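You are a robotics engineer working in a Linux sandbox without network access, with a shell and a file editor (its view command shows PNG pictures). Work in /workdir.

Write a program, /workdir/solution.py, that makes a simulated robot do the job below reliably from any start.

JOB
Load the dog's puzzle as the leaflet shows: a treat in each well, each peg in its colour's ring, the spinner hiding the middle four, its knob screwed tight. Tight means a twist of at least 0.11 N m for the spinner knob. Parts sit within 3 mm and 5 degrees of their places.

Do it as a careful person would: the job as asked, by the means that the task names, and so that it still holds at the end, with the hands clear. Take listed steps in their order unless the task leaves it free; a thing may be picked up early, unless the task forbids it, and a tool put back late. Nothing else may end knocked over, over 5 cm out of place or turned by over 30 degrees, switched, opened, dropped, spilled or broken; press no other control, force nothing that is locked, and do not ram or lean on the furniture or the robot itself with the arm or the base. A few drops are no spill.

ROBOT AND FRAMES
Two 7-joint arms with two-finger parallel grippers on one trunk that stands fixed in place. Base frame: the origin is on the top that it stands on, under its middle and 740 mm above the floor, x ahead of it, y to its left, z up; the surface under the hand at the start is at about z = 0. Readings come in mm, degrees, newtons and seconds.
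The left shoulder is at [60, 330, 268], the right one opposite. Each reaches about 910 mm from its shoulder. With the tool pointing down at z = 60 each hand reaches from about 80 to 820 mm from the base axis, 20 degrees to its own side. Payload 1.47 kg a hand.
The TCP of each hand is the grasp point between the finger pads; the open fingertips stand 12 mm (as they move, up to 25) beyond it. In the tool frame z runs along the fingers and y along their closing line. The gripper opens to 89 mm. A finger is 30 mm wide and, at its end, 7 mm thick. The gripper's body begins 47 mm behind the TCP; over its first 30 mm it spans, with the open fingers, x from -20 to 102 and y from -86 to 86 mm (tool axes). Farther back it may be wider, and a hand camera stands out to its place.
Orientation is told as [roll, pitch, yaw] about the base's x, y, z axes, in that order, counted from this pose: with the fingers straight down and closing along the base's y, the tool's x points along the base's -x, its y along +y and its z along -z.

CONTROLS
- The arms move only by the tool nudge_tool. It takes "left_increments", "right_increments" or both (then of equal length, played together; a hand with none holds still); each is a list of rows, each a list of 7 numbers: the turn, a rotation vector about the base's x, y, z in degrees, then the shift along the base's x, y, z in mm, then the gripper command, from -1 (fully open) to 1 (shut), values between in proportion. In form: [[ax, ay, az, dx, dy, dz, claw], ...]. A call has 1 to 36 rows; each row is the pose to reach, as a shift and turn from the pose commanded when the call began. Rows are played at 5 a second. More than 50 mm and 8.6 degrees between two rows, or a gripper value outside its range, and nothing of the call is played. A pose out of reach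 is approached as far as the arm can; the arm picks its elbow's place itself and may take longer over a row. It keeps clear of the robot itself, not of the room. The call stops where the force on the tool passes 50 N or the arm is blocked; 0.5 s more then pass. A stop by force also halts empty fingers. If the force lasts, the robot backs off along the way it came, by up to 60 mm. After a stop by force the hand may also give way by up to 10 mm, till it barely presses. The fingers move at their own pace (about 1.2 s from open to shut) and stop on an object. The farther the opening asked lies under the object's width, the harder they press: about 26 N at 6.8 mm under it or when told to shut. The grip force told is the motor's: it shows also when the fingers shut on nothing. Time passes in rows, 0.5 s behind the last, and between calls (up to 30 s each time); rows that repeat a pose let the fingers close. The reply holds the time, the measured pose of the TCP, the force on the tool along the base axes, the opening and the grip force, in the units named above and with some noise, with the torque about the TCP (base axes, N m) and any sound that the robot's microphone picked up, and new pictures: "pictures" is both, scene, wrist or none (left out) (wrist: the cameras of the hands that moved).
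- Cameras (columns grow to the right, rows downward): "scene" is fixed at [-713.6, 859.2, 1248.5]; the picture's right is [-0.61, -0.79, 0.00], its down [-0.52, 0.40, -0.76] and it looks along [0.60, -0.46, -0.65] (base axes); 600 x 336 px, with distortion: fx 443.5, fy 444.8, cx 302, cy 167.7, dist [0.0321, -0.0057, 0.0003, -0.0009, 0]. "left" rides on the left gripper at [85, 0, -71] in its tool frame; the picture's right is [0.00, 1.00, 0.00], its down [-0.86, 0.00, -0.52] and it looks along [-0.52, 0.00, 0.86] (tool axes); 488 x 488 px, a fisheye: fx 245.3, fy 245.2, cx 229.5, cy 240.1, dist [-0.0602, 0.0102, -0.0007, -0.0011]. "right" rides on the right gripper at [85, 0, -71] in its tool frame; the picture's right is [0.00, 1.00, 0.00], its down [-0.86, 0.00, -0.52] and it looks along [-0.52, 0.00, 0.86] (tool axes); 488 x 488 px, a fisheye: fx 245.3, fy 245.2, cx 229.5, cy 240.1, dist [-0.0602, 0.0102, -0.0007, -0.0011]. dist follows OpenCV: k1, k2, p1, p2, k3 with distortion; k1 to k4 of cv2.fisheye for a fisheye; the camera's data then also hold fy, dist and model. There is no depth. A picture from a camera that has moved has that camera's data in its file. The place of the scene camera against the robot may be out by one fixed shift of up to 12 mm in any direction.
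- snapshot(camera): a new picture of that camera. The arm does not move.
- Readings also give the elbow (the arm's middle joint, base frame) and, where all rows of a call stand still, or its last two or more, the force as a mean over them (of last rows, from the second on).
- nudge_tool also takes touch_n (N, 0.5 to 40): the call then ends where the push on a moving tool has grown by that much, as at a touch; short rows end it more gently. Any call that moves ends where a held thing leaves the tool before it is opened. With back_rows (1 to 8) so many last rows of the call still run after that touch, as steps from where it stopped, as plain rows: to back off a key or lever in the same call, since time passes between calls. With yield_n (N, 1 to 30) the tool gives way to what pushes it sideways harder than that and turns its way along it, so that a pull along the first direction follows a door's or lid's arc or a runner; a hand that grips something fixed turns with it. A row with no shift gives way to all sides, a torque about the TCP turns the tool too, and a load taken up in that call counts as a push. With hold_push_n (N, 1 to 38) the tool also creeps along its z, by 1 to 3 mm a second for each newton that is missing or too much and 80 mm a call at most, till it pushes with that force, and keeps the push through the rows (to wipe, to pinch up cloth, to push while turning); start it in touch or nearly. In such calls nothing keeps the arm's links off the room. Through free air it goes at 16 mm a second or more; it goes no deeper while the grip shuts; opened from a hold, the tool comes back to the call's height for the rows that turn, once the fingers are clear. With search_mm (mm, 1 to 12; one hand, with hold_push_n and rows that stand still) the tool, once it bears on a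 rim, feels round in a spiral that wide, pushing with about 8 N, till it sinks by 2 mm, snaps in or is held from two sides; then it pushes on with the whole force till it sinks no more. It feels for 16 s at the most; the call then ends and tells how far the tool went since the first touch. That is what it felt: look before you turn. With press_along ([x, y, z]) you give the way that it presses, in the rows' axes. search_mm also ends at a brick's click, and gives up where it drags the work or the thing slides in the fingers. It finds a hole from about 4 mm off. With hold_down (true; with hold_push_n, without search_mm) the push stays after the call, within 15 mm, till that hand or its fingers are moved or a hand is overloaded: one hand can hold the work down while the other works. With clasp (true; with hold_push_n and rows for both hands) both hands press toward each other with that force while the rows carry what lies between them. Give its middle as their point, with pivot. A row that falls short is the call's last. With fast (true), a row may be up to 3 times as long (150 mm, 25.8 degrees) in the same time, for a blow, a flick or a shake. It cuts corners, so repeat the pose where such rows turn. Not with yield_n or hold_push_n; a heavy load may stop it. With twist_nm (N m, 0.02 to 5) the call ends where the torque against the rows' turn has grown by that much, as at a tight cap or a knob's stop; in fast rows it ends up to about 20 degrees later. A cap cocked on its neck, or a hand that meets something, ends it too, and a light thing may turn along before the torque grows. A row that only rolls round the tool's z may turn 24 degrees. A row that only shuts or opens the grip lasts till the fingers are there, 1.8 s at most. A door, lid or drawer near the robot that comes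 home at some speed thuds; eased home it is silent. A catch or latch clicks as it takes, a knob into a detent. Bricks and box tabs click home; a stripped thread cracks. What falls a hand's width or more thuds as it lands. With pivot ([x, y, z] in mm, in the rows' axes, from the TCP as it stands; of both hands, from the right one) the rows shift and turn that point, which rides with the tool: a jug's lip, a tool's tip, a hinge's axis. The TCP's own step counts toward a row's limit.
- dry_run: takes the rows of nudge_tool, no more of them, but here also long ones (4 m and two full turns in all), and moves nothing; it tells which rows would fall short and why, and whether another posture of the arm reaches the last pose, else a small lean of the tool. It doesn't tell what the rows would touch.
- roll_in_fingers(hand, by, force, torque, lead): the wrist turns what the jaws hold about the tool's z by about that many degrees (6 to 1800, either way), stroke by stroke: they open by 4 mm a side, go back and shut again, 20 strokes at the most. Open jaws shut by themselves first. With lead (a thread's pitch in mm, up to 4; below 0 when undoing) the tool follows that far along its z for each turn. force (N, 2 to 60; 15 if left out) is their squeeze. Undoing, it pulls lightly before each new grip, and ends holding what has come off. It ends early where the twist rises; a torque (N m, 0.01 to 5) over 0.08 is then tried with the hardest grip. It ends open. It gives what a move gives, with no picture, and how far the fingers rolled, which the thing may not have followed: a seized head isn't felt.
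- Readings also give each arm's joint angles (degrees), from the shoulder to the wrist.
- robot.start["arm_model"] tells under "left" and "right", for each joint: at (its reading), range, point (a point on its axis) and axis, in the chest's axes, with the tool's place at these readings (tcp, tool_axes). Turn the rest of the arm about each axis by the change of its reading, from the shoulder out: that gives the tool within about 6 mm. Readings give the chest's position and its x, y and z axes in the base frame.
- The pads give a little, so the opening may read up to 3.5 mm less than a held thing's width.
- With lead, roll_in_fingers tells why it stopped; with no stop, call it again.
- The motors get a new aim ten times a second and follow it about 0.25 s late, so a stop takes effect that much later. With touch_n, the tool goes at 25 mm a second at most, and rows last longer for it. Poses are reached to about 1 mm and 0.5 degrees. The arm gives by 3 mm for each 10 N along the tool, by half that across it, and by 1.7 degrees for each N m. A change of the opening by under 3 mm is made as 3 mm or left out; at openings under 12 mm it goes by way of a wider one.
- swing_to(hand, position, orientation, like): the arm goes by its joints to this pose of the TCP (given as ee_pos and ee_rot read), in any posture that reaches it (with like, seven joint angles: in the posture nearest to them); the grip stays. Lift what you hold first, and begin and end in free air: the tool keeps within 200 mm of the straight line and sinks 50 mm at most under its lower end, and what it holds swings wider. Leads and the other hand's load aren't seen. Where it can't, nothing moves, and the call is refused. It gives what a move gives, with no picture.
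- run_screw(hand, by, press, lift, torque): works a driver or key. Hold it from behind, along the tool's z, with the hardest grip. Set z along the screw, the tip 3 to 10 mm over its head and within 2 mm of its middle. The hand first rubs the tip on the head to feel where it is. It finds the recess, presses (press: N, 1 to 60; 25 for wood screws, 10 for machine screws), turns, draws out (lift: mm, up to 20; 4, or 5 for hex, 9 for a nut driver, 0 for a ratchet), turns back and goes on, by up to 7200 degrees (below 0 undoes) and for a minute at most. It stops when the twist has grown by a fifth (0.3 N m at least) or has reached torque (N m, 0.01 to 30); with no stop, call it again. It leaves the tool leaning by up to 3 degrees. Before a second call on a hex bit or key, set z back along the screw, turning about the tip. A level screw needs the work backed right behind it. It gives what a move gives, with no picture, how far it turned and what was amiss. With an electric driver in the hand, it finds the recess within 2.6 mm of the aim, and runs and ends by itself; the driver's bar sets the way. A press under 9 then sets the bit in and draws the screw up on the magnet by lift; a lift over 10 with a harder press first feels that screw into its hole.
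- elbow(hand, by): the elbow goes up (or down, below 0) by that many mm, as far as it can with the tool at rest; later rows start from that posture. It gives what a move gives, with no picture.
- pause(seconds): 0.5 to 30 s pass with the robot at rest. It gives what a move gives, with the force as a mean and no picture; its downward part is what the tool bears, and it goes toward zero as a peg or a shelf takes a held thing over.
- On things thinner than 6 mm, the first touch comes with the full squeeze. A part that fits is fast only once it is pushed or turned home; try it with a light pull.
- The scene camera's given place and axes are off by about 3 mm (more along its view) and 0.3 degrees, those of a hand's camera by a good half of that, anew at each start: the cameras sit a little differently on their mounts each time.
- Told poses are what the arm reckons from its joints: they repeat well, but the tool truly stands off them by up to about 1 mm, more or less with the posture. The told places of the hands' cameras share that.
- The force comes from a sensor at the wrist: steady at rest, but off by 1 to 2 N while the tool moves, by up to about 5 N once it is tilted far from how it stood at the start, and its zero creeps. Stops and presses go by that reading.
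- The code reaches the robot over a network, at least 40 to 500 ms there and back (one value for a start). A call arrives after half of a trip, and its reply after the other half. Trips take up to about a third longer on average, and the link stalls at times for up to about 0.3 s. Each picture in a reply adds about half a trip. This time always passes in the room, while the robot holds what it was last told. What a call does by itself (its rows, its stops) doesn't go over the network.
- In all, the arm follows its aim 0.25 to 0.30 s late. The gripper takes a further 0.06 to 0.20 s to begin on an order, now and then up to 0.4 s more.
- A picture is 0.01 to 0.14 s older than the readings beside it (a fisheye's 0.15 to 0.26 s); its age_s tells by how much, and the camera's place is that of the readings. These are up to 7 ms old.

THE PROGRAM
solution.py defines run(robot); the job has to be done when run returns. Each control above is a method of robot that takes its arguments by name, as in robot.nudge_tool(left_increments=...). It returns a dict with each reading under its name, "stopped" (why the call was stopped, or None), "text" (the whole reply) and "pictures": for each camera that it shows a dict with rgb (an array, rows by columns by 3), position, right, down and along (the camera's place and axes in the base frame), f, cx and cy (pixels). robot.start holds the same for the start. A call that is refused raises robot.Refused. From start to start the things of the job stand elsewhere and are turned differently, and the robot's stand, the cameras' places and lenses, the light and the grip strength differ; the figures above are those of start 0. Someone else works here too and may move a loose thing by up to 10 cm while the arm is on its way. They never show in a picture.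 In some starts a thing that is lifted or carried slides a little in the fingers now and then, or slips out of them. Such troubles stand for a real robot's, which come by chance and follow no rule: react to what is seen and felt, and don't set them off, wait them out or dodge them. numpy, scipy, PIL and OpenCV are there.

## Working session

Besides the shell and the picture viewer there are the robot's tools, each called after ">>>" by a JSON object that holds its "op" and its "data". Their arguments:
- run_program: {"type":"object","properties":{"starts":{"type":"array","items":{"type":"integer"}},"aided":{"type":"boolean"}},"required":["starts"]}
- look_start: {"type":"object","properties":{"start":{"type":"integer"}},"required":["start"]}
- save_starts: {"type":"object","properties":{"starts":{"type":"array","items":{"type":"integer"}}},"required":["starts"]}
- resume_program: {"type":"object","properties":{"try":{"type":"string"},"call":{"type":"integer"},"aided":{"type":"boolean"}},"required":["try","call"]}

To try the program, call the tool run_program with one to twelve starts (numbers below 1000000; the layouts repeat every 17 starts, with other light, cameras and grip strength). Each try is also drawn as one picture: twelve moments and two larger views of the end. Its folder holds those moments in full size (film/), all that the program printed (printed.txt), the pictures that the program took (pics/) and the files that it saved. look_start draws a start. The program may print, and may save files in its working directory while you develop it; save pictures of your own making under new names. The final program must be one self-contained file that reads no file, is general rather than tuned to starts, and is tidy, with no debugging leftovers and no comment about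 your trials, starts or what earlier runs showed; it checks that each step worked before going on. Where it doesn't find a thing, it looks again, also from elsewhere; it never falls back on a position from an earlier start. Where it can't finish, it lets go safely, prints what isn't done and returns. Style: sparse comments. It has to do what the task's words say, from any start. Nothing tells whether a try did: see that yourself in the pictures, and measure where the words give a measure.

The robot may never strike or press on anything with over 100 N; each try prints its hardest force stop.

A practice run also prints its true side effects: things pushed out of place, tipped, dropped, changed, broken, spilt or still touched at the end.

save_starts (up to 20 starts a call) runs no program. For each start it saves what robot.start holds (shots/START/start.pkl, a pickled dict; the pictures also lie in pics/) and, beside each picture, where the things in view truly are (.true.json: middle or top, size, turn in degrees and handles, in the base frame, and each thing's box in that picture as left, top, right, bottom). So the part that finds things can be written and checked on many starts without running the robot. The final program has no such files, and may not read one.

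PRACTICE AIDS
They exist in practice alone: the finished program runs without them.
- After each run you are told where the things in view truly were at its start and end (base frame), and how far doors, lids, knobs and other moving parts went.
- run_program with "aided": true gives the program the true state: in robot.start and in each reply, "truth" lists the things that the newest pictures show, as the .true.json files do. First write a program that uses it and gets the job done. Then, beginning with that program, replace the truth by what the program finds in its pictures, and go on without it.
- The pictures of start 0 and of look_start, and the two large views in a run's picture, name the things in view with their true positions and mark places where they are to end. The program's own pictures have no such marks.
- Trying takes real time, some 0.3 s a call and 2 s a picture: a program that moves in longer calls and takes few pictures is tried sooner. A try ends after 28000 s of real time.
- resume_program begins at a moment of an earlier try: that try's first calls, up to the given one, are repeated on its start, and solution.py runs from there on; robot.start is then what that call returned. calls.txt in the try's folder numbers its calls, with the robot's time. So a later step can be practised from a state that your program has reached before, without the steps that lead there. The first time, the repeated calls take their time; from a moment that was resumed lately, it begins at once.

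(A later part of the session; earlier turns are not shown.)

>>> {"op": "run_program", "data": {"starts": [79,80,81,82,83,84,85,86,87,88,89,90]}}

```text
start 79: the program ran to its end; ended at 739 s after 366 calls; force stops 0; side effects: none; picture: runs/038_start79/film.png
truly, at the start (base frame, mm): dog puzzle board middle [345.0, -256.0, 39.0], turned -91.0 degrees; dog treat middle [134.0, 121.0, 12.0], turned -62.0 degrees; dog treat middle [157.0, 71.0, 12.0], turned -62.0 degrees; dog treat middle [188.0, 22.0, 12.0], turned -62.0 degrees; dog treat middle [213.0, -32.0, 12.0], turned -62.0 degrees; dog treat middle [186.0, 147.0, 12.0], turned -62.0 degrees; dog treat middle [209.0, 97.0, 12.0], turned -62.0 degrees; dog treat middle [238.0, 50.0, 12.0], turned -62.0 degrees; dog treat middle [263.0, -2.0, 12.0], turned -62.0 degrees; puzzle peg middle [426.0, -542.0, 26.0], turned -6.0 degrees; puzzle peg middle [310.0, -481.0, 26.0], turned -131.0 degrees; puzzle peg middle [164.0, -261.0, 26.0], turned -141.0 degrees; puzzle peg middle [514.0, -233.0, 26.0], turned 37.0 degrees; clover spinner middle [540.0, 54.0, 14.0], turned -179.0 degrees; spinner knob middle [539.0, -369.0, 10.0], turned 145.0 degrees; leaflet middle [684.0, -265.0, 133.0], turned -90.0 degrees
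truly, at the end (base frame, mm): dog puzzle board middle [345.0, -256.0, 39.0], turned -91.0 degrees; dog treat middle [294.0, -143.0, 16.0], turned -110.0 degrees; dog treat middle [396.0, -370.0, 16.0], turned -18.0 degrees; dog treat middle [379.0, -224.0, 16.0], turned -114.0 degrees; dog treat middle [312.0, -288.0, 16.0], turned 173.0 degrees; dog treat middle [399.0, -144.0, 16.0], turned -52.0 degrees; dog treat middle [292.0, -368.0, 16.0], turned -143.0 degrees; dog treat middle [313.0, -224.0, 16.0], turned 147.0 degrees; dog treat middle [377.0, -290.0, 16.0], turned -71.0 degrees; puzzle peg middle [399.0, -145.0, 52.0], turned -156.0 degrees; puzzle peg middle [396.0, -370.0, 52.0], turned 34.0 degrees; puzzle peg middle [295.0, -142.0, 52.0], turned 126.0 degrees; puzzle peg middle [291.0, -369.0, 52.0], turned -44.0 degrees; clover spinner middle [345.0, -256.0, 50.0], turned 179.0 degrees; spinner knob middle [345.0, -256.0, 75.0], turned -48.0 degrees; fruit hopper middle [260.0, 675.0, 23.0], turned -90.0 degrees
The puzzle is loaded.

start 80: the program ran to its end; ended at 812 s after 396 calls; force stops 0; side effects: none; picture: runs/038_start80/film.png
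truly, at the start (base frame, mm): dog puzzle board middle [290.0, 35.0, 39.0], turned -90.0 degrees; dog treat middle [169.0, 481.0, 12.0], turned -76.0 degrees; dog treat middle [179.0, 426.0, 12.0], turned -76.0 degrees; dog treat middle [196.0, 371.0, 12.0], turned -76.0 degrees; dog treat middle [207.0, 312.0, 12.0], turned -76.0 degrees; dog treat middle [225.0, 493.0, 12.0], turned -76.0 degrees; dog treat middle [236.0, 439.0, 12.0], turned -76.0 degrees; dog treat middle [252.0, 386.0, 12.0], turned -76.0 degrees; dog treat middle [264.0, 329.0, 12.0], turned -76.0 degrees; puzzle peg middle [305.0, -197.0, 26.0], turned 96.0 degrees; puzzle peg middle [328.0, -321.0, 26.0], turned 162.0 degrees; puzzle peg middle [87.0, -109.0, 26.0], turned -99.0 degrees; puzzle peg middle [457.0, -45.0, 26.0], turned 173.0 degrees; clover spinner middle [429.0, 332.0, 14.0], turned -117.0 degrees; spinner knob middle [116.0, -8.0, 10.0], turned -120.0 degrees; leaflet middle [634.0, 35.0, 133.0], turned -90.0 degrees
truly, at the end (base frame, mm): dog puzzle board middle [290.0, 35.0, 39.0], turned -90.0 degrees; dog treat middle [342.0, 148.0, 16.0], turned -144.0 degrees; puzzle peg middle [342.0, 149.0, 52.0], turned -173.0 degrees; puzzle peg middle [342.0, -77.0, 52.0], turned 141.0 degrees; puzzle peg middle [238.0, 148.0, 52.0], turned 142.0 degrees; puzzle peg middle [238.0, -78.0, 52.0], turned -80.0 degrees; clover spinner middle [290.0, 35.0, 50.0], turned -180.0 degrees; spinner knob middle [290.0, 35.0, 75.0], turned 23.0 degrees; treat tin middle [216.0, 404.0, 5.0], turned -76.0 degrees; can of pet food middle [655.0, -505.0, 55.0], turned -115.0 degrees; dog lead middle [645.0, 526.0, 11.0], turned -75.0 degrees; can of pet food middle [685.0, -395.0,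 55.0], turned -80.0 degrees
Retrying: it is not in the fingers
Retrying: it is not in the fingers
The puzzle is loaded.

start 81: the program ran to its end; ended at 719 s after 345 calls; force stops 0; side effects: none; picture: runs/038_start81/film.png
truly, at the start (base frame, mm): dog puzzle board middle [275.0, -14.0, 39.0], turned -93.0 degrees; dog treat middle [214.0, 414.0, 12.0], turned -81.0 degrees; dog treat middle [218.0, 359.0, 12.0], turned -81.0 degrees; dog treat middle [231.0, 302.0, 12.0], turned -81.0 degrees; dog treat middle [236.0, 243.0, 12.0], turned -81.0 degrees; dog treat middle [271.0, 421.0, 12.0], turned -81.0 degrees; dog treat middle [276.0, 366.0, 12.0], turned -81.0 degrees; dog treat middle [288.0, 312.0, 12.0], turned -81.0 degrees; dog treat middle [294.0, 254.0, 12.0], turned -81.0 degrees; puzzle peg middle [300.0, -352.0, 26.0], turned 140.0 degrees; puzzle peg middle [142.0, -223.0, 26.0], turned 21.0 degrees; puzzle peg middle [487.0, -87.0, 26.0], turned -72.0 degrees; puzzle peg middle [486.0, 10.0, 26.0], turned 176.0 degrees; clover spinner middle [493.0, 381.0, 14.0], turned 73.0 degrees; spinner knob middle [422.0, -243.0, 10.0], turned 24.0 degrees; leaflet middle [684.0, -26.0, 133.0], turned -92.0 degrees
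truly, at the end (base frame, mm): dog puzzle board middle [301.0, -65.0, 39.0], turned -92.0 degrees; dog treat middle [357.0, 45.0, 16.0], turned -170.0 degrees; puzzle peg middle [357.0, 46.0, 52.0], turned -83.0 degrees; puzzle peg middle [350.0, -179.0, 52.0], turned 41.0 degrees; puzzle peg middle [254.0, 49.0, 52.0], turned 137.0 degrees; puzzle peg middle [246.0, -177.0, 52.0], turned -77.0 degrees; clover spinner middle [302.0, -66.0, 50.0], turned -2.0 degrees; spinner knob middle [301.0, -65.0, 75.0], turned 78.0 degrees; treat tin middle [254.0, 333.0, 5.0], turned -81.0 degrees; can of pet food middle [705.0, -505.0, 55.0], turned -115.0 degrees
The puzzle is loaded.

start 82: the program ran to its end; ended at 810 s after 376 calls; force stops 0; side effects: none; picture: runs/038_start82/film.png
truly, at the start (base frame, mm): dog puzzle board middle [313.0, 28.0, 39.0], turned -17.0 degrees; dog treat middle [249.0, 465.0, 12.0], turned -101.0 degrees; dog treat middle [235.0, 412.0, 12.0], turned -101.0 degrees; dog treat middle [228.0, 354.0, 12.0], turned -101.0 degrees; dog treat middle [213.0, 297.0, 12.0], turned -101.0 degrees; dog treat middle [306.0, 452.0, 12.0], turned -101.0 degrees; dog treat middle [292.0, 399.0, 12.0], turned -101.0 degrees; dog treat middle [284.0, 344.0, 12.0], turned -101.0 degrees; dog treat middle [271.0, 288.0, 12.0], turned -101.0 degrees; puzzle peg middle [457.0, -229.0, 26.0], turned -85.0 degrees; puzzle peg middle [180.0, -193.0, 26.0], turned -146.0 degrees; puzzle peg middle [305.0, -248.0, 26.0], turned -153.0 degrees; puzzle peg middle [88.0, -235.0, 26.0], turned 124.0 degrees; clover spinner middle [461.0, 405.0, 14.0], turned 114.0 degrees; spinner knob middle [282.0, -394.0, 10.0], turned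 95.0 degrees; treat tin middle [260.0, 376.0, 5.0], turned -101.0 degrees
truly, at the end (base frame, mm): dog puzzle board middle [313.0, 28.0, 39.0], turned -17.0 degrees; dog treat middle [436.0, 43.0, 16.0], turned 89.0 degrees; dog treat middle [191.0, 12.0, 16.0], turned -120.0 degrees; dog treat middle [221.0, 111.0, 16.0], turned -171.0 degrees; puzzle peg middle [220.0, 112.0, 52.0], turned 102.0 degrees; puzzle peg middle [190.0, 12.0, 52.0], turned 128.0 degrees; puzzle peg middle [405.0, -55.0, 52.0], turned 159.0 degrees; clover spinner middle [312.0, 28.0, 50.0], turned 73.0 degrees; spinner knob middle [313.0, 28.0, 75.0], turned 175.0 degrees; treat tin middle [260.0, 376.0, 5.0], turned -101.0 degrees; can of pet food middle [705.0, -505.0, 55.0], turned -115.0 degrees
Retrying: not where it was
The puzzle is loaded.

start 83: the program ran to its end; ended at 652 s after 370 calls; force stops 0; side effects: none; picture: runs/038_start83/film.png
truly, at the start (base frame, mm): dog puzzle board middle [386.0, 58.0, 39.0], turned -14.0 degrees; dog treat middle [268.0, 443.0, 12.0], turned -110.0 degrees; dog treat middle [245.0, 392.0, 12.0], turned -110.0 degrees; dog treat middle [230.0, 336.0, 12.0], turned -110.0 degrees; dog treat middle [206.0, 282.0, 12.0], turned -110.0 degrees; dog treat middle [321.0, 422.0, 12.0], turned -110.0 degrees; dog treat middle [300.0, 371.0, 12.0], turned -110.0 degrees; dog treat middle [284.0, 318.0, 12.0], turned -110.0 degrees; dog treat middle [262.0, 264.0, 12.0], turned -110.0 degrees; puzzle peg middle [531.0, -308.0, 26.0], turned 81.0 degrees; puzzle peg middle [360.0, -177.0, 26.0], turned -35.0 degrees; puzzle peg middle [444.0, -189.0, 26.0], turned 44.0 degrees; puzzle peg middle [227.0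, -234.0, 26.0], turned -60.0 degrees; clover spinner middle [461.0, 280.0, 14.0], turned 17.0 degrees; spinner knob middle [492.0, -119.0, 10.0], turned 62.0 degrees; treat tin middle [264.0, 353.0, 5.0], turned -110.0 degrees
truly, at the end (base frame, mm): dog puzzle board middle [386.0, 58.0, 39.0], turned -14.0 degrees; dog treat middle [290.0, 135.0, 16.0], turned -163.0 degrees; puzzle peg middle [289.0, 136.0, 52.0], turned -98.0 degrees; puzzle peg middle [508.0, 82.0, 52.0], turned 176.0 degrees; puzzle peg middle [264.0, 34.0, 52.0], turned -138.0 degrees; puzzle peg middle [484.0, -19.0, 52.0], turned -66.0 degrees; clover spinner middle [386.0, 59.0, 50.0], turned -14.0 degrees; spinner knob middle [386.0, 58.0, 75.0], turned -121.0 degrees; treat tin middle [264.0, 353.0, 5.0], turned -110.0 degrees; can of pet food middle [705.0, -505.0, 55.0], turned -115.0 degrees
Retrying: not where it was
The puzzle is loaded.

start 84: the program ran to its end; ended at 742 s after 366 calls; force stops 0; side effects: none; picture: runs/038_start84/film.png
truly, at the start (base frame, mm): dog puzzle board middle [280.0, 40.0, 39.0], turned 82.0 degrees; dog treat middle [257.0, 456.0, 12.0], turned -113.0 degrees; dog treat middle [232.0, 407.0, 12.0], turned -113.0 degrees; dog treat middle [213.0, 352.0, 12.0], turned -113.0 degrees; dog treat middle [186.0, 299.0, 12.0], turned -113.0 degrees; dog treat middle [310.0, 431.0, 12.0], turned -113.0 degrees; dog treat middle [285.0, 382.0, 12.0], turned -113.0 degrees; dog treat middle [266.0, 330.0, 12.0], turned -113.0 degrees; dog treat middle [241.0, 278.0, 12.0], turned -113.0 degrees; puzzle peg middle [419.0, -420.0, 26.0], turned -78.0 degrees; puzzle peg middle [491.0, -23.0, 26.0], turned -146.0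 degrees; puzzle peg middle [461.0, -130.0, 26.0], turned 121.0 degrees; puzzle peg middle [344.0, -392.0, 26.0], turned 40.0 degrees; clover spinner middle [502.0, 360.0, 14.0], turned 120.0 degrees; spinner knob middle [361.0, -287.0, 10.0], turned 151.0 degrees; leaflet middle [656.0, 16.0, 133.0], turned -95.0 degrees
truly, at the end (base frame, mm): dog puzzle board middle [280.0, 40.0, 39.0], turned 82.0 degrees; dog treat middle [348.0, 145.0, 16.0], turned 126.0 degrees; dog treat middle [245.0, 160.0, 16.0], turned -125.0 degrees; dog treat middle [212.0, -64.0, 16.0], turned -67.0 degrees; puzzle peg middle [244.0, 159.0, 52.0], turned -116.0 degrees; puzzle peg middle [316.0, -79.0, 52.0], turned 69.0 degrees; puzzle peg middle [348.0, 145.0, 52.0], turned 111.0 degrees; clover spinner middle [279.0, 40.0, 50.0], turned 82.0 degrees; spinner knob middle [280.0, 40.0, 75.0], turned -138.0 degrees; treat tin middle [249.0, 366.0, 5.0], turned -113.0 degrees; can of pet food middle [705.0, -505.0, 55.0], turned -115.0 degrees
Retrying: not where it was
Retrying: it is not in the fingers
The puzzle is loaded.

start 85: the program ran to its end; ended at 1184 s after 1120 calls; force stops 0; side effects: none; picture: runs/038_start85/film.png
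truly, at the start (base frame, mm): dog puzzle board middle [252.0, 41.0, 39.0], turned -49.0 degrees; dog treat middle [284.0, 495.0, 12.0], turned -109.0 degrees; dog treat middle [262.0, 444.0, 12.0], turned -109.0 degrees; dog treat middle [247.0, 389.0, 12.0], turned -109.0 degrees; dog treat middle [224.0, 334.0, 12.0], turned -109.0 degrees; dog treat middle [338.0, 474.0, 12.0], turned -109.0 degrees; dog treat middle [317.0, 424.0, 12.0], turned -109.0 degrees; dog treat middle [301.0, 371.0, 12.0], turned -109.0 degrees; dog treat middle [280.0, 316.0, 12.0], turned -109.0 degrees; puzzle peg middle [464.0, -251.0, 26.0], turned 29.0 degrees; puzzle peg middle [452.0, -402.0, 26.0], turned 115.0 degrees; puzzle peg middle [484.0, -85.0, 26.0], turned -34.0 degrees; puzzle peg middle [278.0, -251.0, 26.0], turned 19.0 degrees; clover spinner middle [599.0, 268.0, 14.0], turned -105.0 degrees; spinner knob middle [113.0, -229.0, 10.0], turned 98.0 degrees; leaflet middle [651.0, -55.0, 133.0], turned -84.0 degrees
truly, at the end (base frame, mm): dog puzzle board middle [252.0, 41.0, 39.0], turned -49.0 degrees; dog treat middle [262.0, 444.0, 12.0], turned -109.0 degrees; dog treat middle [364.0, -10.0, 16.0], turned -155.0 degrees; dog treat middle [139.0, 91.0, 16.0], turned -149.0 degrees; dog treat middle [287.0, -77.0, 16.0], turned -12.0 degrees; puzzle peg middle [464.0, -251.0, 26.0], turned 29.0 degrees; puzzle peg middle [452.0, -402.0, 26.0], turned 115.0 degrees; puzzle peg middle [484.0, -85.0, 26.0], turned -34.0 degrees; puzzle peg middle [278.0, -251.0, 26.0], turned 19.0 degrees; clover spinner middle [251.0, 41.0, 50.0], turned -139.0 degrees; spinner knob middle [252.0, 41.0, 75.0], turned -131.0 degrees; treat tin middle [281.0, 406.0, 5.0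], turned -109.0 degrees; can of pet food middle [705.0, -505.0, 55.0], turned -115.0 degrees
Retrying: out of reach
Retrying: the hand met something
Retrying: out of reach
Retrying: not where it was
Retrying: out of reach
Retrying: the hand met something
Retrying: out of reach
Retrying: out of reach
Retrying: out of reach
Retrying: out of reach
Retrying: out of reach
Retrying: out of reach
Retrying: out of reach
Retrying: out of reach
Retrying: out of reach
Not done: a treat in a corner well, the blue peg, the green peg, the yellow peg, the red peg, the turn of the spinner

start 86: the program ran to its end; ended at 778 s after 349 calls; force stops 0; side effects: none; picture: runs/038_start86/film.png
truly, at the start (base frame, mm): dog puzzle board middle [268.0, -50.0, 39.0], turned -104.0 degrees; dog treat middle [178.0, 405.0, 12.0], turned -88.0 degrees; dog treat middle [176.0, 350.0, 12.0], turned -88.0 degrees; dog treat middle [182.0, 292.0, 12.0], turned -88.0 degrees; dog treat middle [180.0, 232.0, 12.0], turned -88.0 degrees; dog treat middle [236.0, 405.0, 12.0], turned -88.0 degrees; dog treat middle [234.0, 350.0, 12.0], turned -88.0 degrees; dog treat middle [239.0, 295.0, 12.0], turned -88.0 degrees; dog treat middle [239.0, 237.0, 12.0], turned -88.0 degrees; puzzle peg middle [213.0, -304.0, 26.0], turned -113.0 degrees; puzzle peg middle [481.0, 39.0, 26.0], turned -64.0 degrees; puzzle peg middle [482.0, -107.0, 26.0], turned -99.0 degrees; puzzle peg middle [471.0, -217.0, 26.0], turned -150.0 degrees; clover spinner middle [407.0, 369.0, 14.0], turned -166.0 degrees; spinner knob middle [339.0, -306.0, 10.0], turned 97.0 degrees; leaflet middle [634.0, -15.0, 133.0], turned -90.0 degrees
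truly, at the end (base frame, mm): dog puzzle board middle [268.0, -50.0, 39.0], turned -104.0 degrees; dog treat middle [247.0, 72.0, 16.0], turned -131.0 degrees; dog treat middle [347.0, 46.0, 16.0], turned 173.0 degrees; puzzle peg middle [346.0, 47.0, 52.0], turned 55.0 degrees; puzzle peg middle [291.0, -172.0, 52.0], turned 109.0 degrees; puzzle peg middle [246.0, 73.0, 52.0], turned 149.0 degrees; puzzle peg middle [189.0, -146.0, 52.0], turned 110.0 degrees; clover spinner middle [268.0, -50.0, 50.0], turned 165.0 degrees; spinner knob middle [268.0, -50.0, 75.0], turned 171.0 degrees; treat tin middle [208.0, 320.0, 5.0], turned -88.0 degrees; can of pet food middle [655.0, -555.0, 55.0], turned -115.0 degrees; dog lead middle [645.0, 476.0, 11.0], turned -75.0 degrees; can of pet food middle [685.0, -445.0, 55.0], turned -80.0 degrees
The puzzle is loaded.

start 87: the program ran to its end; ended at 684 s after 369 calls; force stops 0; side effects: none; picture: runs/038_start87/film.png
truly, at the start (base frame, mm): dog puzzle board middle [234.0, -97.0, 39.0], turned 15.0 degrees; dog treat middle [202.0, 306.0, 12.0], turned -82.0 degrees; dog treat middle [205.0, 251.0, 12.0], turned -82.0 degrees; dog treat middle [217.0, 194.0, 12.0], turned -82.0 degrees; dog treat middle [221.0, 135.0, 12.0], turned -82.0 degrees; dog treat middle [259.0, 312.0, 12.0], turned -82.0 degrees; dog treat middle [263.0, 257.0, 12.0], turned -82.0 degrees; dog treat middle [273.0, 203.0, 12.0], turned -82.0 degrees; dog treat middle [279.0, 145.0, 12.0], turned -82.0 degrees; puzzle peg middle [533.0, -415.0, 26.0], turned 173.0 degrees; puzzle peg middle [267.0, -352.0, 26.0], turned -4.0 degrees; puzzle peg middle [450.0, -321.0, 26.0], turned 91.0 degrees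; puzzle peg middle [487.0, -192.0, 26.0], turned -50.0 degrees; clover spinner middle [464.0, 210.0, 14.0], turned -131.0 degrees; spinner knob middle [199.0, -305.0, 10.0], turned 91.0 degrees; treat tin middle [240.0, 225.0, 5.0], turned -82.0 degrees
truly, at the end (base frame, mm): dog puzzle board middle [234.0, -97.0, 39.0], turned 15.0 degrees; dog treat middle [332.0, -19.0, 16.0], turned 162.0 degrees; dog treat middle [139.0, -176.0, 16.0], turned -16.0 degrees; puzzle peg middle [112.0, -75.0, 52.0], turned 62.0 degrees; puzzle peg middle [330.0, -18.0, 52.0], turned 172.0 degrees; puzzle peg middle [138.0, -176.0, 52.0], turned 139.0 degrees; puzzle peg middle [357.0, -120.0, 52.0], turned -85.0 degrees; clover spinner middle [235.0, -97.0, 50.0], turned -165.0 degrees; spinner knob middle [234.0, -97.0, 75.0], turned -176.0 degrees; treat tin middle [240.0, 225.0, 5.0], turned -82.0 degrees; dog lead middle [695.0, 376.0, 11.0], turned -75.0 degrees
Retrying: not where it was
The puzzle is loaded.

start 88: the program ran to its end; ended at 636 s after 340 calls; force stops 0; side effects: none; picture: runs/038_start88/film.png
truly, at the start (base frame, mm): dog puzzle board middle [270.0, -77.0, 39.0], turned 16.0 degrees; dog treat middle [294.0, 360.0, 12.0], turned -92.0 degrees; dog treat middle [288.0, 305.0, 12.0], turned -92.0 degrees; dog treat middle [289.0, 247.0, 12.0], turned -92.0 degrees; dog treat middle [283.0, 188.0, 12.0], turned -92.0 degrees; dog treat middle [352.0, 356.0, 12.0], turned -92.0 degrees; dog treat middle [346.0, 301.0, 12.0], turned -92.0 degrees; dog treat middle [347.0, 245.0, 12.0], turned -92.0 degrees; dog treat middle [342.0, 187.0, 12.0], turned -92.0 degrees; puzzle peg middle [450.0, -262.0, 26.0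], turned 14.0 degrees; puzzle peg middle [526.0, -256.0, 26.0], turned 127.0 degrees; puzzle peg middle [363.0, -270.0, 26.0], turned 96.0 degrees; puzzle peg middle [225.0, -348.0, 26.0], turned 124.0 degrees; clover spinner middle [487.0, 225.0, 14.0], turned -169.0 degrees; spinner knob middle [465.0, -328.0, 10.0], turned -70.0 degrees; treat tin middle [317.0, 273.0, 5.0], turned -92.0 degrees
truly, at the end (base frame, mm): dog puzzle board middle [270.0, -77.0, 39.0], turned 16.0 degrees; dog treat middle [148.0, -58.0, 16.0], turned 127.0 degrees; dog treat middle [364.0, 4.0, 16.0], turned 100.0 degrees; dog treat middle [393.0, -95.0, 16.0], turned -105.0 degrees; dog treat middle [176.0, -158.0, 16.0], turned 61.0 degrees; puzzle peg middle [147.0, -58.0, 52.0], turned 126.0 degrees; puzzle peg middle [364.0, 5.0, 52.0], turned 76.0 degrees; puzzle peg middle [176.0, -157.0, 52.0], turned 1.0 degrees; puzzle peg middle [394.0, -95.0, 52.0], turned -81.0 degrees; clover spinner middle [270.0, -76.0, 50.0], turned 106.0 degrees; spinner knob middle [270.0, -77.0, 75.0], turned -12.0 degrees; treat tin middle [317.0, 273.0, 5.0], turned -92.0 degrees; dog lead middle [695.0, 426.0, 11.0], turned -75.0 degrees
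The puzzle is loaded.

start 89: the program ran to its end; ended at 698 s after 338 calls; force stops 0; side effects: none; picture: runs/038_start89/film.png
truly, at the start (base frame, mm): dog puzzle board middle [337.0, -26.0, 39.0], turned 171.0 degrees; dog treat middle [256.0, 381.0, 12.0], turned -84.0 degrees; dog treat middle [258.0, 326.0, 12.0], turned -84.0 degrees; dog treat middle [267.0, 268.0, 12.0], turned -84.0 degrees; dog treat middle [270.0, 209.0, 12.0], turned -84.0 degrees; dog treat middle [314.0, 385.0, 12.0], turned -84.0 degrees; dog treat middle [316.0, 330.0, 12.0], turned -84.0 degrees; dog treat middle [325.0, 275.0, 12.0], turned -84.0 degrees; dog treat middle [328.0, 217.0, 12.0], turned -84.0 degrees; puzzle peg middle [544.0, -378.0, 26.0], turned -70.0 degrees; puzzle peg middle [323.0, -206.0, 26.0], turned 96.0 degrees; puzzle peg middle [211.0, -295.0, 26.0], turned 80.0 degrees; puzzle peg middle [451.0, -285.0, 26.0], turned -73.0 degrees; clover spinner middle [495.0, 288.0, 14.0], turned -132.0 degrees; spinner knob middle [321.0, -405.0, 10.0], turned 19.0 degrees; treat tin middle [292.0, 298.0, 5.0], turned -84.0 degrees
truly, at the end (base frame, mm): dog puzzle board middle [337.0, -26.0, 39.0], turned 171.0 degrees; dog treat middle [235.0, 43.0, 16.0], turned -110.0 degrees; dog treat middle [217.0, -59.0, 16.0], turned -37.0 degrees; puzzle peg middle [441.0, -95.0, 52.0], turned 98.0 degrees; puzzle peg middle [217.0, -59.0, 52.0], turned -29.0 degrees; puzzle peg middle [457.0, 8.0, 52.0], turned -118.0 degrees; puzzle peg middle [235.0, 44.0, 52.0], turned 125.0 degrees; clover spinner middle [337.0, -26.0, 50.0], turned 171.0 degrees; spinner knob middle [337.0, -26.0, 75.0], turned 79.0 degrees; treat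 tin middle [292.0, 298.0, 5.0], turned -84.0 degrees; dog lead middle [695.0, 426.0, 11.0], turned -75.0 degrees
The puzzle is loaded.

start 90: the program ran to its end; ended at 693 s after 344 calls; force stops 0; side effects: none; picture: runs/038_start90/film.png
truly, at the start (base frame, mm): dog puzzle board middle [331.0, 81.0, 39.0], turned -5.0 degrees; dog treat middle [216.0, 467.0, 12.0], turned -77.0 degrees; dog treat middle [224.0, 412.0, 12.0], turned -77.0 degrees; dog treat middle [241.0, 357.0, 12.0], turned -77.0 degrees; dog treat middle [251.0, 298.0, 12.0], turned -77.0 degrees; dog treat middle [273.0, 478.0, 12.0], turned -77.0 degrees; dog treat middle [282.0, 424.0, 12.0], turned -77.0 degrees; dog treat middle [297.0, 370.0, 12.0], turned -77.0 degrees; dog treat middle [308.0, 313.0, 12.0], turned -77.0 degrees; puzzle peg middle [400.0, -355.0, 26.0], turned 53.0 degrees; puzzle peg middle [425.0, -122.0, 26.0], turned 133.0 degrees; puzzle peg middle [338.0, -100.0, 26.0], turned -146.0 degrees; puzzle peg middle [313.0, -298.0, 26.0], turned -120.0 degrees; clover spinner middle [472.0, 392.0, 14.0], turned 132.0 degrees; spinner knob middle [527.0, -154.0, 10.0], turned 127.0 degrees; leaflet middle [686.0, 1.0, 133.0], turned -90.0 degrees
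truly, at the end (base frame, mm): dog puzzle board middle [331.0, 81.0, 39.0], turned -5.0 degrees; dog treat middle [448.0, 124.0, 16.0], turned 103.0 degrees; dog treat middle [222.0, 140.0, 16.0], turned -128.0 degrees; dog treat middle [215.0, 39.0, 16.0], turned -71.0 degrees; puzzle peg middle [222.0, 143.0, 52.0], turned -92.0 degrees; puzzle peg middle [447.0, 124.0, 52.0], turned -48.0 degrees; puzzle peg middle [214.0, 38.0, 52.0], turned 92.0 degrees; puzzle peg middle [440.0, 20.0, 52.0], turned -115.0 degrees; clover spinner middle [331.0, 80.0, 50.0], turned 85.0 degrees; spinner knob middle [331.0, 81.0, 75.0], turned 169.0 degrees; treat tin middle [262.0, 389.0, 5.0], turned -77.0 degrees; can of pet food middle [705.0, -505.0, 55.0], turned -115.0 degrees
The puzzle is loaded.
```

View /workdir/runs/038_start85/film.png

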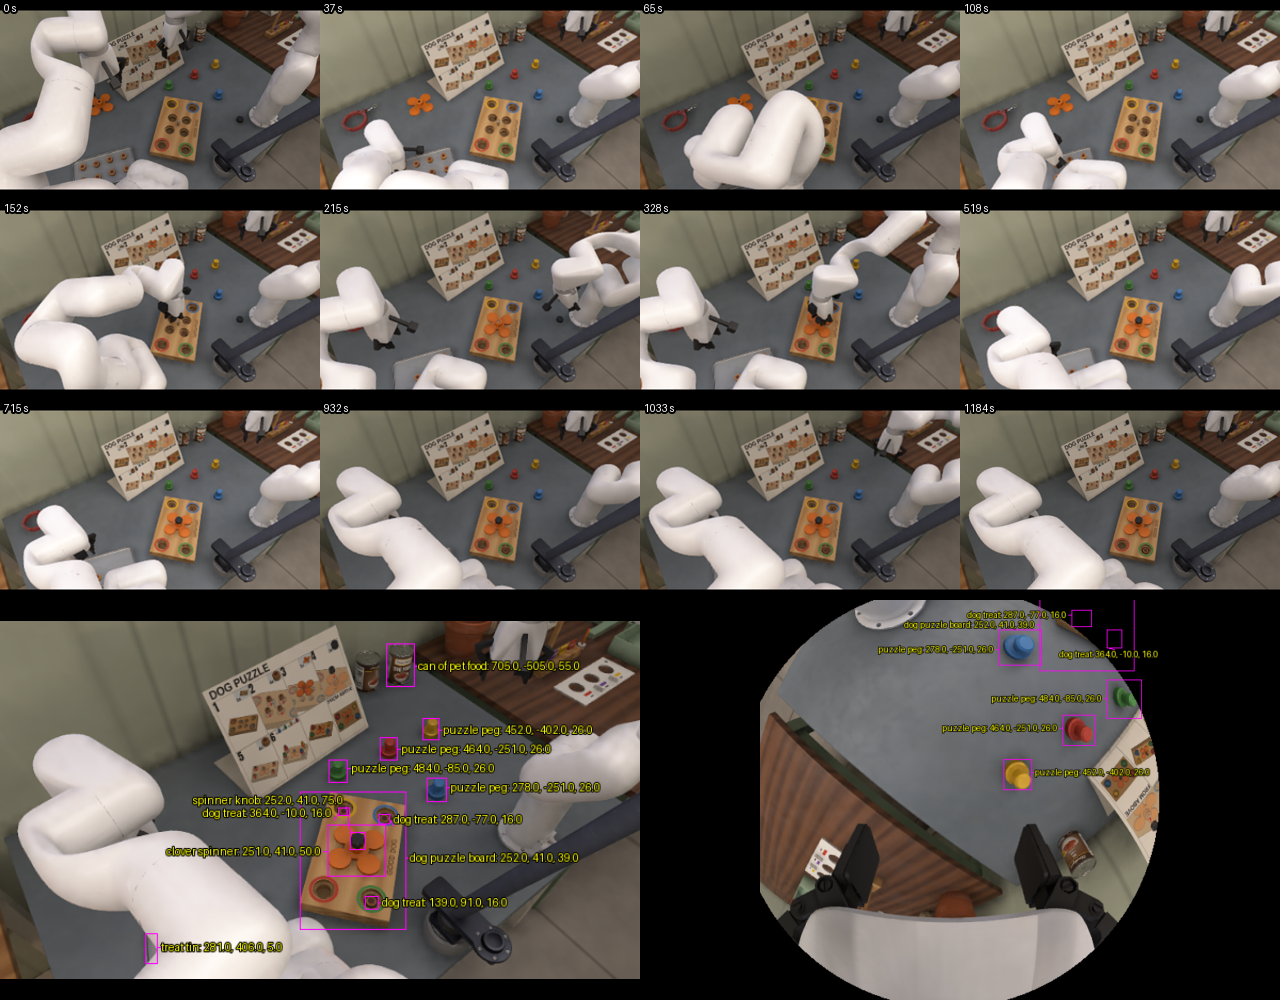

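```bash
cd /workdir; cat src/b_arm.py; ls runs/038_start85; sed -n 1,3p runs/038_start85/calls.txt | cut -c1-400; wc -l runs/038_start85/calls.txt
```

```text
# A stance is [x, y, z, yaw, tilt] of the TCP; a positive tilt leans the wrist toward the camera's side.
TRAVEL_Z = 145.0
FULL_OPENING = 89.0
FREE_RADIUS = 260.0
UPPER_ARM, FOREARM = 298.0, 351.0
CAMERA_IN_TOOL = np.array([85.0, 0.0, -71.0])


class Trouble(Exception):
    """A step did not work."""


def tool_pose(stance):
    return pose_of(stance[:3], turn('yz', [-stance[4], stance[3]]) @ TOOL_DOWN)


def at_height(stance, z):
    return np.r_[stance[:2], z, stance[3:]]


def line(a, b, step=40.0, swing=8.0):
    count = int(max(np.linalg.norm((b - a)[:3]) / step, np.linalg.norm((b - a)[3:]) / swing)) + 1
    return list(np.linspace(a, b, count + 1)[1:])


def gripper_spheres(opening):
    half, tip = opening / 2, fingertip(opening)
    pairs = [(11, half + 3.5, tip - 4, 4.5), (9, half + 6, tip - 22, 8), (6, half + 14, tip - 42, 14),
             (0, half + 24, -50, 18), (0, 25, -85, 38)]
    return np.array([(sx * x, sy * y, z, r) for x, y, z, r in pairs for sx, sy in SIGNS] +
                    [(-38, 0, -100, 17), (50, 0, -85, 16), (84, 0, -68, 20), (0, 0, -130, 42), (0, 0, -190, 48), (0, 0, -247, 50)])


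class Arm:
    def __init__(self, robot, name):
        self.robot, self.name = robot, name
        self.side = 1 if name == 'left' else -1
        self.base = np.array([60.0, 330.0 * self.side])
        self.reply = robot.start
        self.aim = self.tool()
        self.asked_opening = FULL_OPENING
        self.mount, self.camera_shifts = np.zeros(6), []
        self.calibrated = self.parked = False

    def read(self, key):
        return np.array(self.reply[f'{self.name}_{key}'], float)

    def tool(self):
        return pose_of(self.read('ee_pos'), turn('xyz', self.read('ee_rot')) @ TOOL_DOWN)

    def bearing(self, xy):
        return np.degrees(np.arctan2(xy[1] - self.base[1], xy[0] - self.base[0]))

    def yaw_for(self, xy, roll):
        """The yaw at which the wrist is rolled this far (0 to 360) from the camera facing the arm's own foot."""
        return self.bearing(xy) + self.side * roll

    def roll_of(self, stance):
        return self.side * (stance[3] - self.bearing(stance))

    def stance(self):
        yaw = np.degrees(np.arctan2(-self.aim[0, 1], self.aim[1, 1]))
        near = self.yaw_for(self.aim[:2, 3], self.read('joint angles')[6] + 180)
        return np.r_[self.aim[:3, 3], near + wrap(yaw - near), np.degrees(np.arcsin(-self.aim[2, 0]))]

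    def wrist(self, stance):
        """About how far the wrist is from the shoulder at this stance, and how far the hand bends down from the forearm."""
        axis, outward = tool_pose(stance)[:3, 2], np.r_[heading(self.bearing(stance)), 0]
        across = outward - axis * (outward @ axis)
        span = stance[:3] - 247 * axis - 76 * across / np.linalg.norm(across) - np.r_[self.base, 268]
        reach = np.linalg.norm(span)
        cosine = (reach ** 2 + FOREARM ** 2 - UPPER_ARM ** 2) / (2 * reach * FOREARM)
        forearm = np.arctan2(span[2], span @ outward) - np.arccos(np.clip(cosine, -1, 1))
        return reach, np.degrees(forearm - np.arctan2(axis[2], axis @ outward))

    def _rows(self, stances):
        claw = float(np.clip(1 - 2 * self.asked_opening / FULL_OPENING, -1, 1))
        return {f'{self.name}_increments': [
            [*Rotation.from_matrix(pose[:3, :3] @ self.aim[:3, :3].T).as_rotvec(degrees=True).tolist(),
             *(pose[:3, 3] - self.aim[:3, 3]).tolist(), claw] for pose in map(tool_pose, stances)]}

    def take(self, reply):
        self.reply, self.parked = reply, False
        self.aim = self.tool()

    def play(self, stances, **options):
        """Plays the stances; tells whether the last one was reached."""
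        for i in range(0, len(stances), 36):
            chunk = stances[i:i + 36]
            self.take(self.robot.nudge_tool(**self._rows(chunk), **options))
            goal = tool_pose(chunk[-1])
            miss = np.r_[self.aim[:3, 3] - goal[:3, 3],
                         Rotation.from_matrix(self.aim[:3, :3] @ goal[:3, :3].T).as_rotvec(degrees=True)]
            if self.reply['stopped'] or np.linalg.norm(miss[:3]) > 4 or np.linalg.norm(miss[3:]) > 3:
                return False
            # Rows count from the commanded pose, round which the reached one scatters.
            if np.linalg.norm(miss[:3]) < 1.5 and 'hold_push_n' not in options:
                self.aim = moved(goal, 0.25 * miss)
        return True

    def move(self, goal, step=40.0, **options):
        return self.play(line(self.stance(), np.array(goal, float), step), **options)

    def rise(self):
        stance = self.stance()
        return stance[2] > TRAVEL_Z - 5 or self.move(at_height(stance, TRAVEL_Z), 25)

    def grip(self, opening):
        self.asked_opening = opening
        self.play([self.stance()] * 3)
        return float(self.read('opening'))

    def view(self):
        picture = self.reply['pictures'].get(self.name) or self.robot.snapshot(camera=self.name)['pictures'][self.name]
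        # The told place of the camera lies off the tool's readings by a steady shift.
        self.camera_shifts.append(picture['position'] - apply(self.tool(), CAMERA_IN_TOOL))
        picture = {**picture, 'position': picture['position'] - np.median(self.camera_shifts, 0)}
        return View(picture, self.mount, self.tool(), float(self.read('opening')))

    def route(self, goal):
        """Stances up to travelling height, across, clear of the arm's own foot, and to above the goal."""
        start = self.stance()
        first, last = at_height(start, max(start[2], TRAVEL_Z)), at_height(goal, max(goal[2], TRAVEL_Z))
        if np.linalg.norm(last[:2] - first[:2]) < 25 and abs(last[3] - first[3]) < 25:
            return line(start, first) + line(first, last)

        def outward(stance):
            if apart(stance, self.base) >= FREE_RADIUS:
                return np.r_[stance[:4], max(stance[4], 0)]
            return np.r_[self.base + FREE_RADIUS * heading(self.bearing(stance)), stance[2:4], 0]
        a, b = outward(first), outward(last)
        across = line(a, b, 34, 6.5)
        for share, stance in zip(np.linspace(0, 1, len(across) + 1)[1:], across):
            stance[:2] = outward(stance)[:2]
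            stance[3] = self.yaw_for(stance, self.roll_of(a) + share * (self.roll_of(b) - self.roll_of(a)))
        stops = [start, first, a, *across, last]
        return [s for p, q in zip(stops, stops[1:]) if np.abs(q - p).max() > 0.01 for s in line(p, q)] or [last]

    def can_reach(self, stances):
        picks = np.unique(np.linspace(0, len(stances) - 1, 30).round().astype(int))
        try:
            return 'short' not in self.robot.dry_run(**self._rows([stances[i] for i in picks]))['text']
        except self.robot.Refused:
            return False

    def travel(self, goal):
        """Goes to above the goal."""
        path = self.route(goal)
        return self.play(path + [path[-1]])

    def raise_elbow(self):
        if abs(self.read('joint angles')[2]) > 45 and apart(self.stance(), self.base) > 230 and self.rise():
            try:
                self.take(self.robot.elbow(hand=self.name, by=300))
            except self.robot.Refused:
                pass

    def lookout(self, x, y, z=260.0):
        xy = np.array([x, y * self.side])
        return np.r_[xy, z, self.yaw_for(xy, max(20.0, -self.side * self.bearing(xy))), 0]

    def park(self):
        if not self.parked:
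            goal = self.lookout(320, 450)
            self.raise_elbow()
            self.parked = self.travel(goal)
calls.txt
film
film.png
pics
printed.txt
solution.py
1 4.5 s nudge_tool
2 6.3 s nudge_tool
3 6.3 s snapshot
1120 runs/038_start85/calls.txt
```

```bash
cd /workdir; awk 'NR>=225 && NR<=480' runs/038_start85/calls.txt | awk '{printf "%s:%s:%s  ", $1,$2,substr($4,1,5)} END{print ""}' | fold -w 220; ls runs/038_start85/pics | grep json | tr '\n' ' ' | fold -w 220; cat src/z_debug.py; cat src/x_resume.py
```

```text
225:442.2:dry_r  226:443.1:elbow  227:443.1:dry_r  228:444.0:elbow  229:444.1:dry_r  230:444.9:elbow  231:445.0:dry_r  232:445.9:elbow  233:445.9:dry_r  234:446.8:elbow  235:446.8:dry_r  236:447.7:elbow  237:447.8:dry_r 
 238:448.6:elbow  239:448.7:dry_r  240:449.6:elbow  241:449.6:dry_r  242:450.5:elbow  243:450.6:dry_r  244:451.4:elbow  245:452.6:nudge  246:452.7:dry_r  247:452.7:dry_r  248:452.8:dry_r  249:452.8:dry_r  250:452.9:dry_r
  251:452.9:dry_r  252:453.0:dry_r  253:453.0:dry_r  254:453.1:dry_r  255:454.7:nudge  256:456.9:nudge  257:456.9:snaps  258:461.8:nudge  259:461.9:snaps  260:466.8:nudge  261:466.8:snaps  262:475.8:nudge  263:478.2:nudg
e  264:479.2:elbow  265:479.2:dry_r  266:484.0:nudge  267:484.1:snaps  268:485.1:nudge  269:487.1:nudge  270:487.2:snaps  271:488.8:nudge  272:490.6:nudge  273:490.7:snaps  274:492.3:nudge  275:492.4:dry_r  276:496.7:nud
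ge  277:496.8:snaps  278:498.5:nudge  279:498.6:snaps  280:501.0:nudge  281:502.2:nudge  282:503.8:nudge  283:505.2:nudge  284:505.2:snaps  285:506.3:elbow  286:506.4:dry_r  287:511.3:nudge  288:511.4:snaps  289:512.5:nu
dge  290:514.3:nudge  291:515.5:nudge  292:516.8:nudge  293:517.7:elbow  294:519.1:nudge  295:519.1:snaps  296:523.8:nudge  297:523.9:snaps  298:528.9:nudge  299:529.0:snaps  300:532.1:elbow  301:532.1:dry_r  302:533.0:e
lbow  303:533.1:dry_r  304:534.0:elbow  305:534.0:dry_r  306:534.9:elbow  307:534.9:dry_r  308:535.8:elbow  309:535.9:dry_r  310:536.7:elbow  311:536.8:dry_r  312:537.7:elbow  313:537.7:dry_r  314:538.6:elbow  315:538.6:
dry_r  316:539.5:elbow  317:539.6:dry_r  318:540.5:elbow  319:543.4:nudge  320:543.5:dry_r  321:543.5:dry_r  322:543.6:dry_r  323:543.7:dry_r  324:543.7:dry_r  325:543.8:dry_r  326:543.8:dry_r  327:543.9:dry_r  328:544.0
:dry_r  329:545.3:elbow  330:545.4:dry_r  331:546.2:elbow  332:546.3:dry_r  333:547.1:elbow  334:547.2:dry_r  335:548.1:elbow  336:548.1:dry_r  337:549.0:elbow  338:549.1:dry_r  339:549.9:elbow  340:550.0:dry_r  341:550.
9:elbow  342:550.9:dry_r  343:551.8:elbow  344:551.9:dry_r  345:552.7:elbow  346:552.8:dry_r  347:553.7:elbow  348:554.8:nudge  349:554.9:dry_r  350:555.0:dry_r  351:555.0:dry_r  352:555.1:dry_r  353:555.1:dry_r  354:555
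.2:dry_r  355:555.2:dry_r  356:555.3:dry_r  357:555.3:dry_r  358:556.9:nudge  359:559.1:nudge  360:559.1:snaps  361:564.1:nudge  362:564.1:snaps  363:569.0:nudge  364:569.1:snaps  365:578.9:nudge  366:580.9:nudge  367:58
1.8:elbow  368:581.8:dry_r  369:587.4:nudge  370:587.4:snaps  371:588.5:nudge  372:591.2:nudge  373:591.3:snaps  374:592.5:nudge  375:593.9:nudge  376:598.5:nudge  377:598.5:snaps  378:603.6:nudge  379:603.7:snaps  380:6
08.7:nudge  381:608.7:snaps  382:611.5:elbow  383:611.6:dry_r  384:612.5:elbow  385:612.6:dry_r  386:613.5:elbow  387:613.5:dry_r  388:614.4:elbow  389:614.5:dry_r  390:615.3:elbow  391:615.4:dry_r  392:616.3:elbow  393:
616.3:dry_r  394:617.2:elbow  395:617.2:dry_r  396:618.1:elbow  397:618.2:dry_r  398:619.0:elbow  399:619.1:dry_r  400:620.0:elbow  401:628.4:nudge  402:630.5:nudge  403:632.1:elbow  404:632.1:dry_r  405:632.2:dry_r  406
:632.2:dry_r  407:632.3:dry_r  408:632.4:dry_r  409:632.4:dry_r  410:632.5:dry_r  411:632.5:dry_r  412:632.6:dry_r  413:633.8:nudge  414:635.5:elbow  415:635.5:dry_r  416:636.5:elbow  417:636.6:dry_r  418:637.4:elbow  41
9:637.5:dry_r  420:638.4:elbow  421:638.4:dry_r  422:639.3:elbow  423:639.4:dry_r  424:640.2:elbow  425:640.3:dry_r  426:641.1:elbow  427:641.2:dry_r  428:642.1:elbow  429:642.1:dry_r  430:643.0:elbow  431:643.0:dry_r  4
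32:643.9:elbow  433:645.1:nudge  434:645.1:dry_r  435:645.2:dry_r  436:645.2:dry_r  437:645.3:dry_r  438:645.4:dry_r  439:645.4:dry_r  440:645.5:dry_r  441:645.5:dry_r  442:645.6:dry_r  443:647.1:nudge  444:649.7:nudge  
445:649.8:snaps  446:654.7:nudge  447:654.7:snaps  448:659.5:nudge  449:659.5:snaps  450:668.7:nudge  451:671.4:nudge  452:672.3:elbow  453:672.4:dry_r  454:674.5:nudge  455:674.6:snaps  456:675.7:nudge  457:677.9:nudge 
 458:678.0:snaps  459:679.6:nudge  460:680.8:nudge  461:680.9:snaps  462:682.5:nudge  463:683.8:elbow  464:683.8:dry_r  465:687.0:nudge  466:687.0:snaps  467:688.7:nudge  468:688.8:snaps  469:691.5:nudge  470:692.6:nudge
  471:693.8:nudge  472:695.2:nudge  473:695.2:snaps  474:696.4:elbow  475:696.5:dry_r  476:700.7:nudge  477:700.7:snaps  478:701.9:nudge  479:704.7:nudge  480:706.1:nudge  
000_left.json 000_right.json 000_scene.json 004_left.json 007_right.json 011_left.json 014_left.json 016_left.json 019_left.json 023_left.json 026_left.json 030_left.json 037_left.json 039_left.json 045_left.json 049_lef
t.json 052_left.json 056_left.json 061_left.json 063_left.json 069_left.json 082_left.json 087_left.json 091_left.json 094_left.json 1034_right.json 1036_right.json 1039_right.json 1043_left.json 107_left.json 109_left.j
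son 1106_right.json 1108_right.json 1110_right.json 1115_left.json 115_left.json 119_left.json 123_left.json 126_left.json 133_left.json 135_left.json 141_left.json 145_left.json 148_left.json 152_left.json 157_left.json
 160_left.json 165_left.json 169_right.json 172_right.json 174_right.json 176_right.json 180_right.json 183_right.json 186_right.json 191_right.json 197_right.json 201_right.json 204_right.json 209_right.json 211_right.j
son 228_right.json 229_right.json 292_right.json 294_right.json 297_right.json 303_left.json 306_left.json 309_left.json 314_left.json 316_left.json 321_left.json 325_left.json 333_left.json 335_left.json 337_left.json 3
99_right.json 401_right.json 403_right.json 410_left.json 413_left.json 417_left.json 419_left.json 421_left.json 487_right.json 489_right.json 491_right.json 497_left.json 501_left.json 504_left.json 509_left.json 511_l
eft.json 516_left.json 520_left.json 527_left.json 530_left.json 532_left.json 595_right.json 597_right.json 599_right.json 605_left.json 608_left.json 611_left.json 616_left.json 618_left.json 623_left.json 684_right.js
on 687_right.json 689_right.json 693_left.json 755_right.json 757_right.json 759_right.json 763_left.json 825_right.json 827_right.json 829_right.json 833_left.json 895_right.json 897_right.json 899_right.json 903_left.j
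son 965_right.json 967_right.json 969_right.json 973_left.json 

import pickle as _pk, sys as _sys, traceback as _tb
np.set_printoptions(precision=2, suppress=True, linewidth=200)
class _Rec:
    n = 0
    def __init__(s, robot):
        s.r, s.log, s.Refused, s.start, s.n = robot, [('start', None, robot.start)], robot.Refused, robot.start, 0
    def __getattr__(s, name):
        def call(**k):
            s.n += 1; _Rec.n = s.n
            who = '<'.join(f.name for f in _tb.extract_stack()[-2:-8:-1] if f.name not in ('work', 'run', 'play', '<lambda>', 'attempt', '_run0'))
            try: R = getattr(s.r, name)(**k)
            except s.Refused as e:
                s.log.append((name, k, str(e))); print(f'#{s.n} REFUSED', name, e); raise
            s.log.append((name, k, R))
            h = 'left' if 'left_increments' in k or k.get('hand') == 'left' or k.get('camera') == 'left' else 'right'
            o = {a: b for a, b in k.items() if 'incr' not in a and a != 'hand'}
            if name == 'dry_run':
                if 'short' in R['text']: print(f'#{s.n} dry', R['text'][:200])
            elif name != 'snapshot':
                ex = [f'{a}: {b}' for a, b in R.items() if not a.startswith(('left_', 'right_', 'chest', 'text', 'pictures', 'truth', 'stopped')) and a != 't' and 'allow' not in a]
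                print(f"#{s.n} t{R['t']} {h[0]} {who} {o or ''} p{R[h+'_ee_pos']} r{R[h+'_ee_rot']} F{R[h+'_force']} T{R[h+'_ft_torque'][2]} w{R[h+'_opening']}/{R[h+'_gripper_force']} J3={R[h+'_joint angles'][2]}", (R['stopped'] or '')[:90], *ex)
            return R
        return call
_fit0, _cal0 = fit, calibrate
def fit(shape, pose, views, spread, *a, **k):
    p, m = _fit0(shape, pose, views, spread, *a, **k)
    who = _sys._getframe(1).f_code.co_name
    if who == '<genexpr>': who = _sys._getframe(3).f_code.co_name
    if not who.startswith(('spot_', 'fit_stray', 'find_in_well')):
        nm = [n for n, s in SHAPES.items() if s is shape] or ['board']
        print(f'   fit {who} {nm[0]} {p[:3, 3]} yaw {yaw_of(p):.1f} lean {lean_of(p):.1f} d{k.get("frame", np.eye(3)).T @ (p[:3, 3] - pose[:3, 3])} m{m:.2f}')
    return p, m
_fs0 = fit_stray
def fit_stray(kind, point, views, board, others):
    p, m = _fs0(kind, point, views, board, others)
    print(f'   stray {kind} from {point} none' if p is None else f'   stray {kind} from {point} mid {apply(p, [0, 0, SHAPES[kind].height / 2])} lean {lean_of(p):.0f} low {SHAPES[kind].levels(p)[0]:.1f} m{m:.2f}')
    return p, m
def calibrate(*a):
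    r = _cal0(*a); print('   calibrate', r); return r
_run0 = run
def run(robot):
    rec = _Rec.me = _Rec(robot)
    try: _run0(rec)
    except Exception: _tb.print_exc(file=_log); _ev.append('CRASH ' + _tb.format_exc()[-600:])
    finally:
        for n, k, R in rec.log:
            if isinstance(R, dict):
                for p in R.get('pictures', {}).values(): p['rgb'] = None
        _pk.dump(rec.log, open('log.pkl', 'wb'))
        _print0(*[e.replace('Retrying: ', '')[:110] for e in _ev if 'not in the fingers' not in e or 'PLAN' not in globals()], sep='\n'); _log.close()
_ev = []
_log = open('log.txt', 'w')
_print0 = print
def print(*a, **k):
    if a and isinstance(a[0], str) and a[0].startswith(('Retry', 'Not done', 'The puzzle')): _ev.append(f'#{_Rec.n} ' + ' '.join(map(str, a)))
    k.pop('file', None); _print0(*a, **k, file=_log)


# ---- practice harness: goes on with the pegs
_work0, _ex0 = Puzzle.work, Puzzle.examine
SEARCH_GRID = SEARCH_GRID[:9]; TRIES = 6
def _examine(self, xy):
    _ex0(self, xy)
    tr = next((R['truth'] for _, _, R in self.robot.log[::-1] if isinstance(R, dict) and 'truth' in R), [])
    tr = tr['things'] if isinstance(tr, dict) else tr
    odd = [(t['centre'], t['tilt']) for t in tr if 'peg' in t['name'] and t['tilt'] > 3]
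    s = self.stray
    print(f"Retrying: EXAMINED {self.kind}", None if s is None else (apply(s, [0, 0, 25.5]).round(), round(lean_of(s))), odd)
def _work(self):
    self.fitted = {'spinner': upright(MIDDLE, BOARD_TOP), 'knob': upright(MIDDLE, POST_SHOULDER)}
    self.arm = self.arms[1]
    self.look(self.arm); self.survey(lambda: self.board is not None and len(self.seen['red']) and len(self.seen['yellow']))
    self.kind = 'blue'; self.seen['blue'] = []; self.examine(np.array(AT, float))
    for c in COLOURS[:NPEG]: self.attempt(self.put_peg, c)
    return []
Puzzle.work, Puzzle.examine = _work, _examine
```

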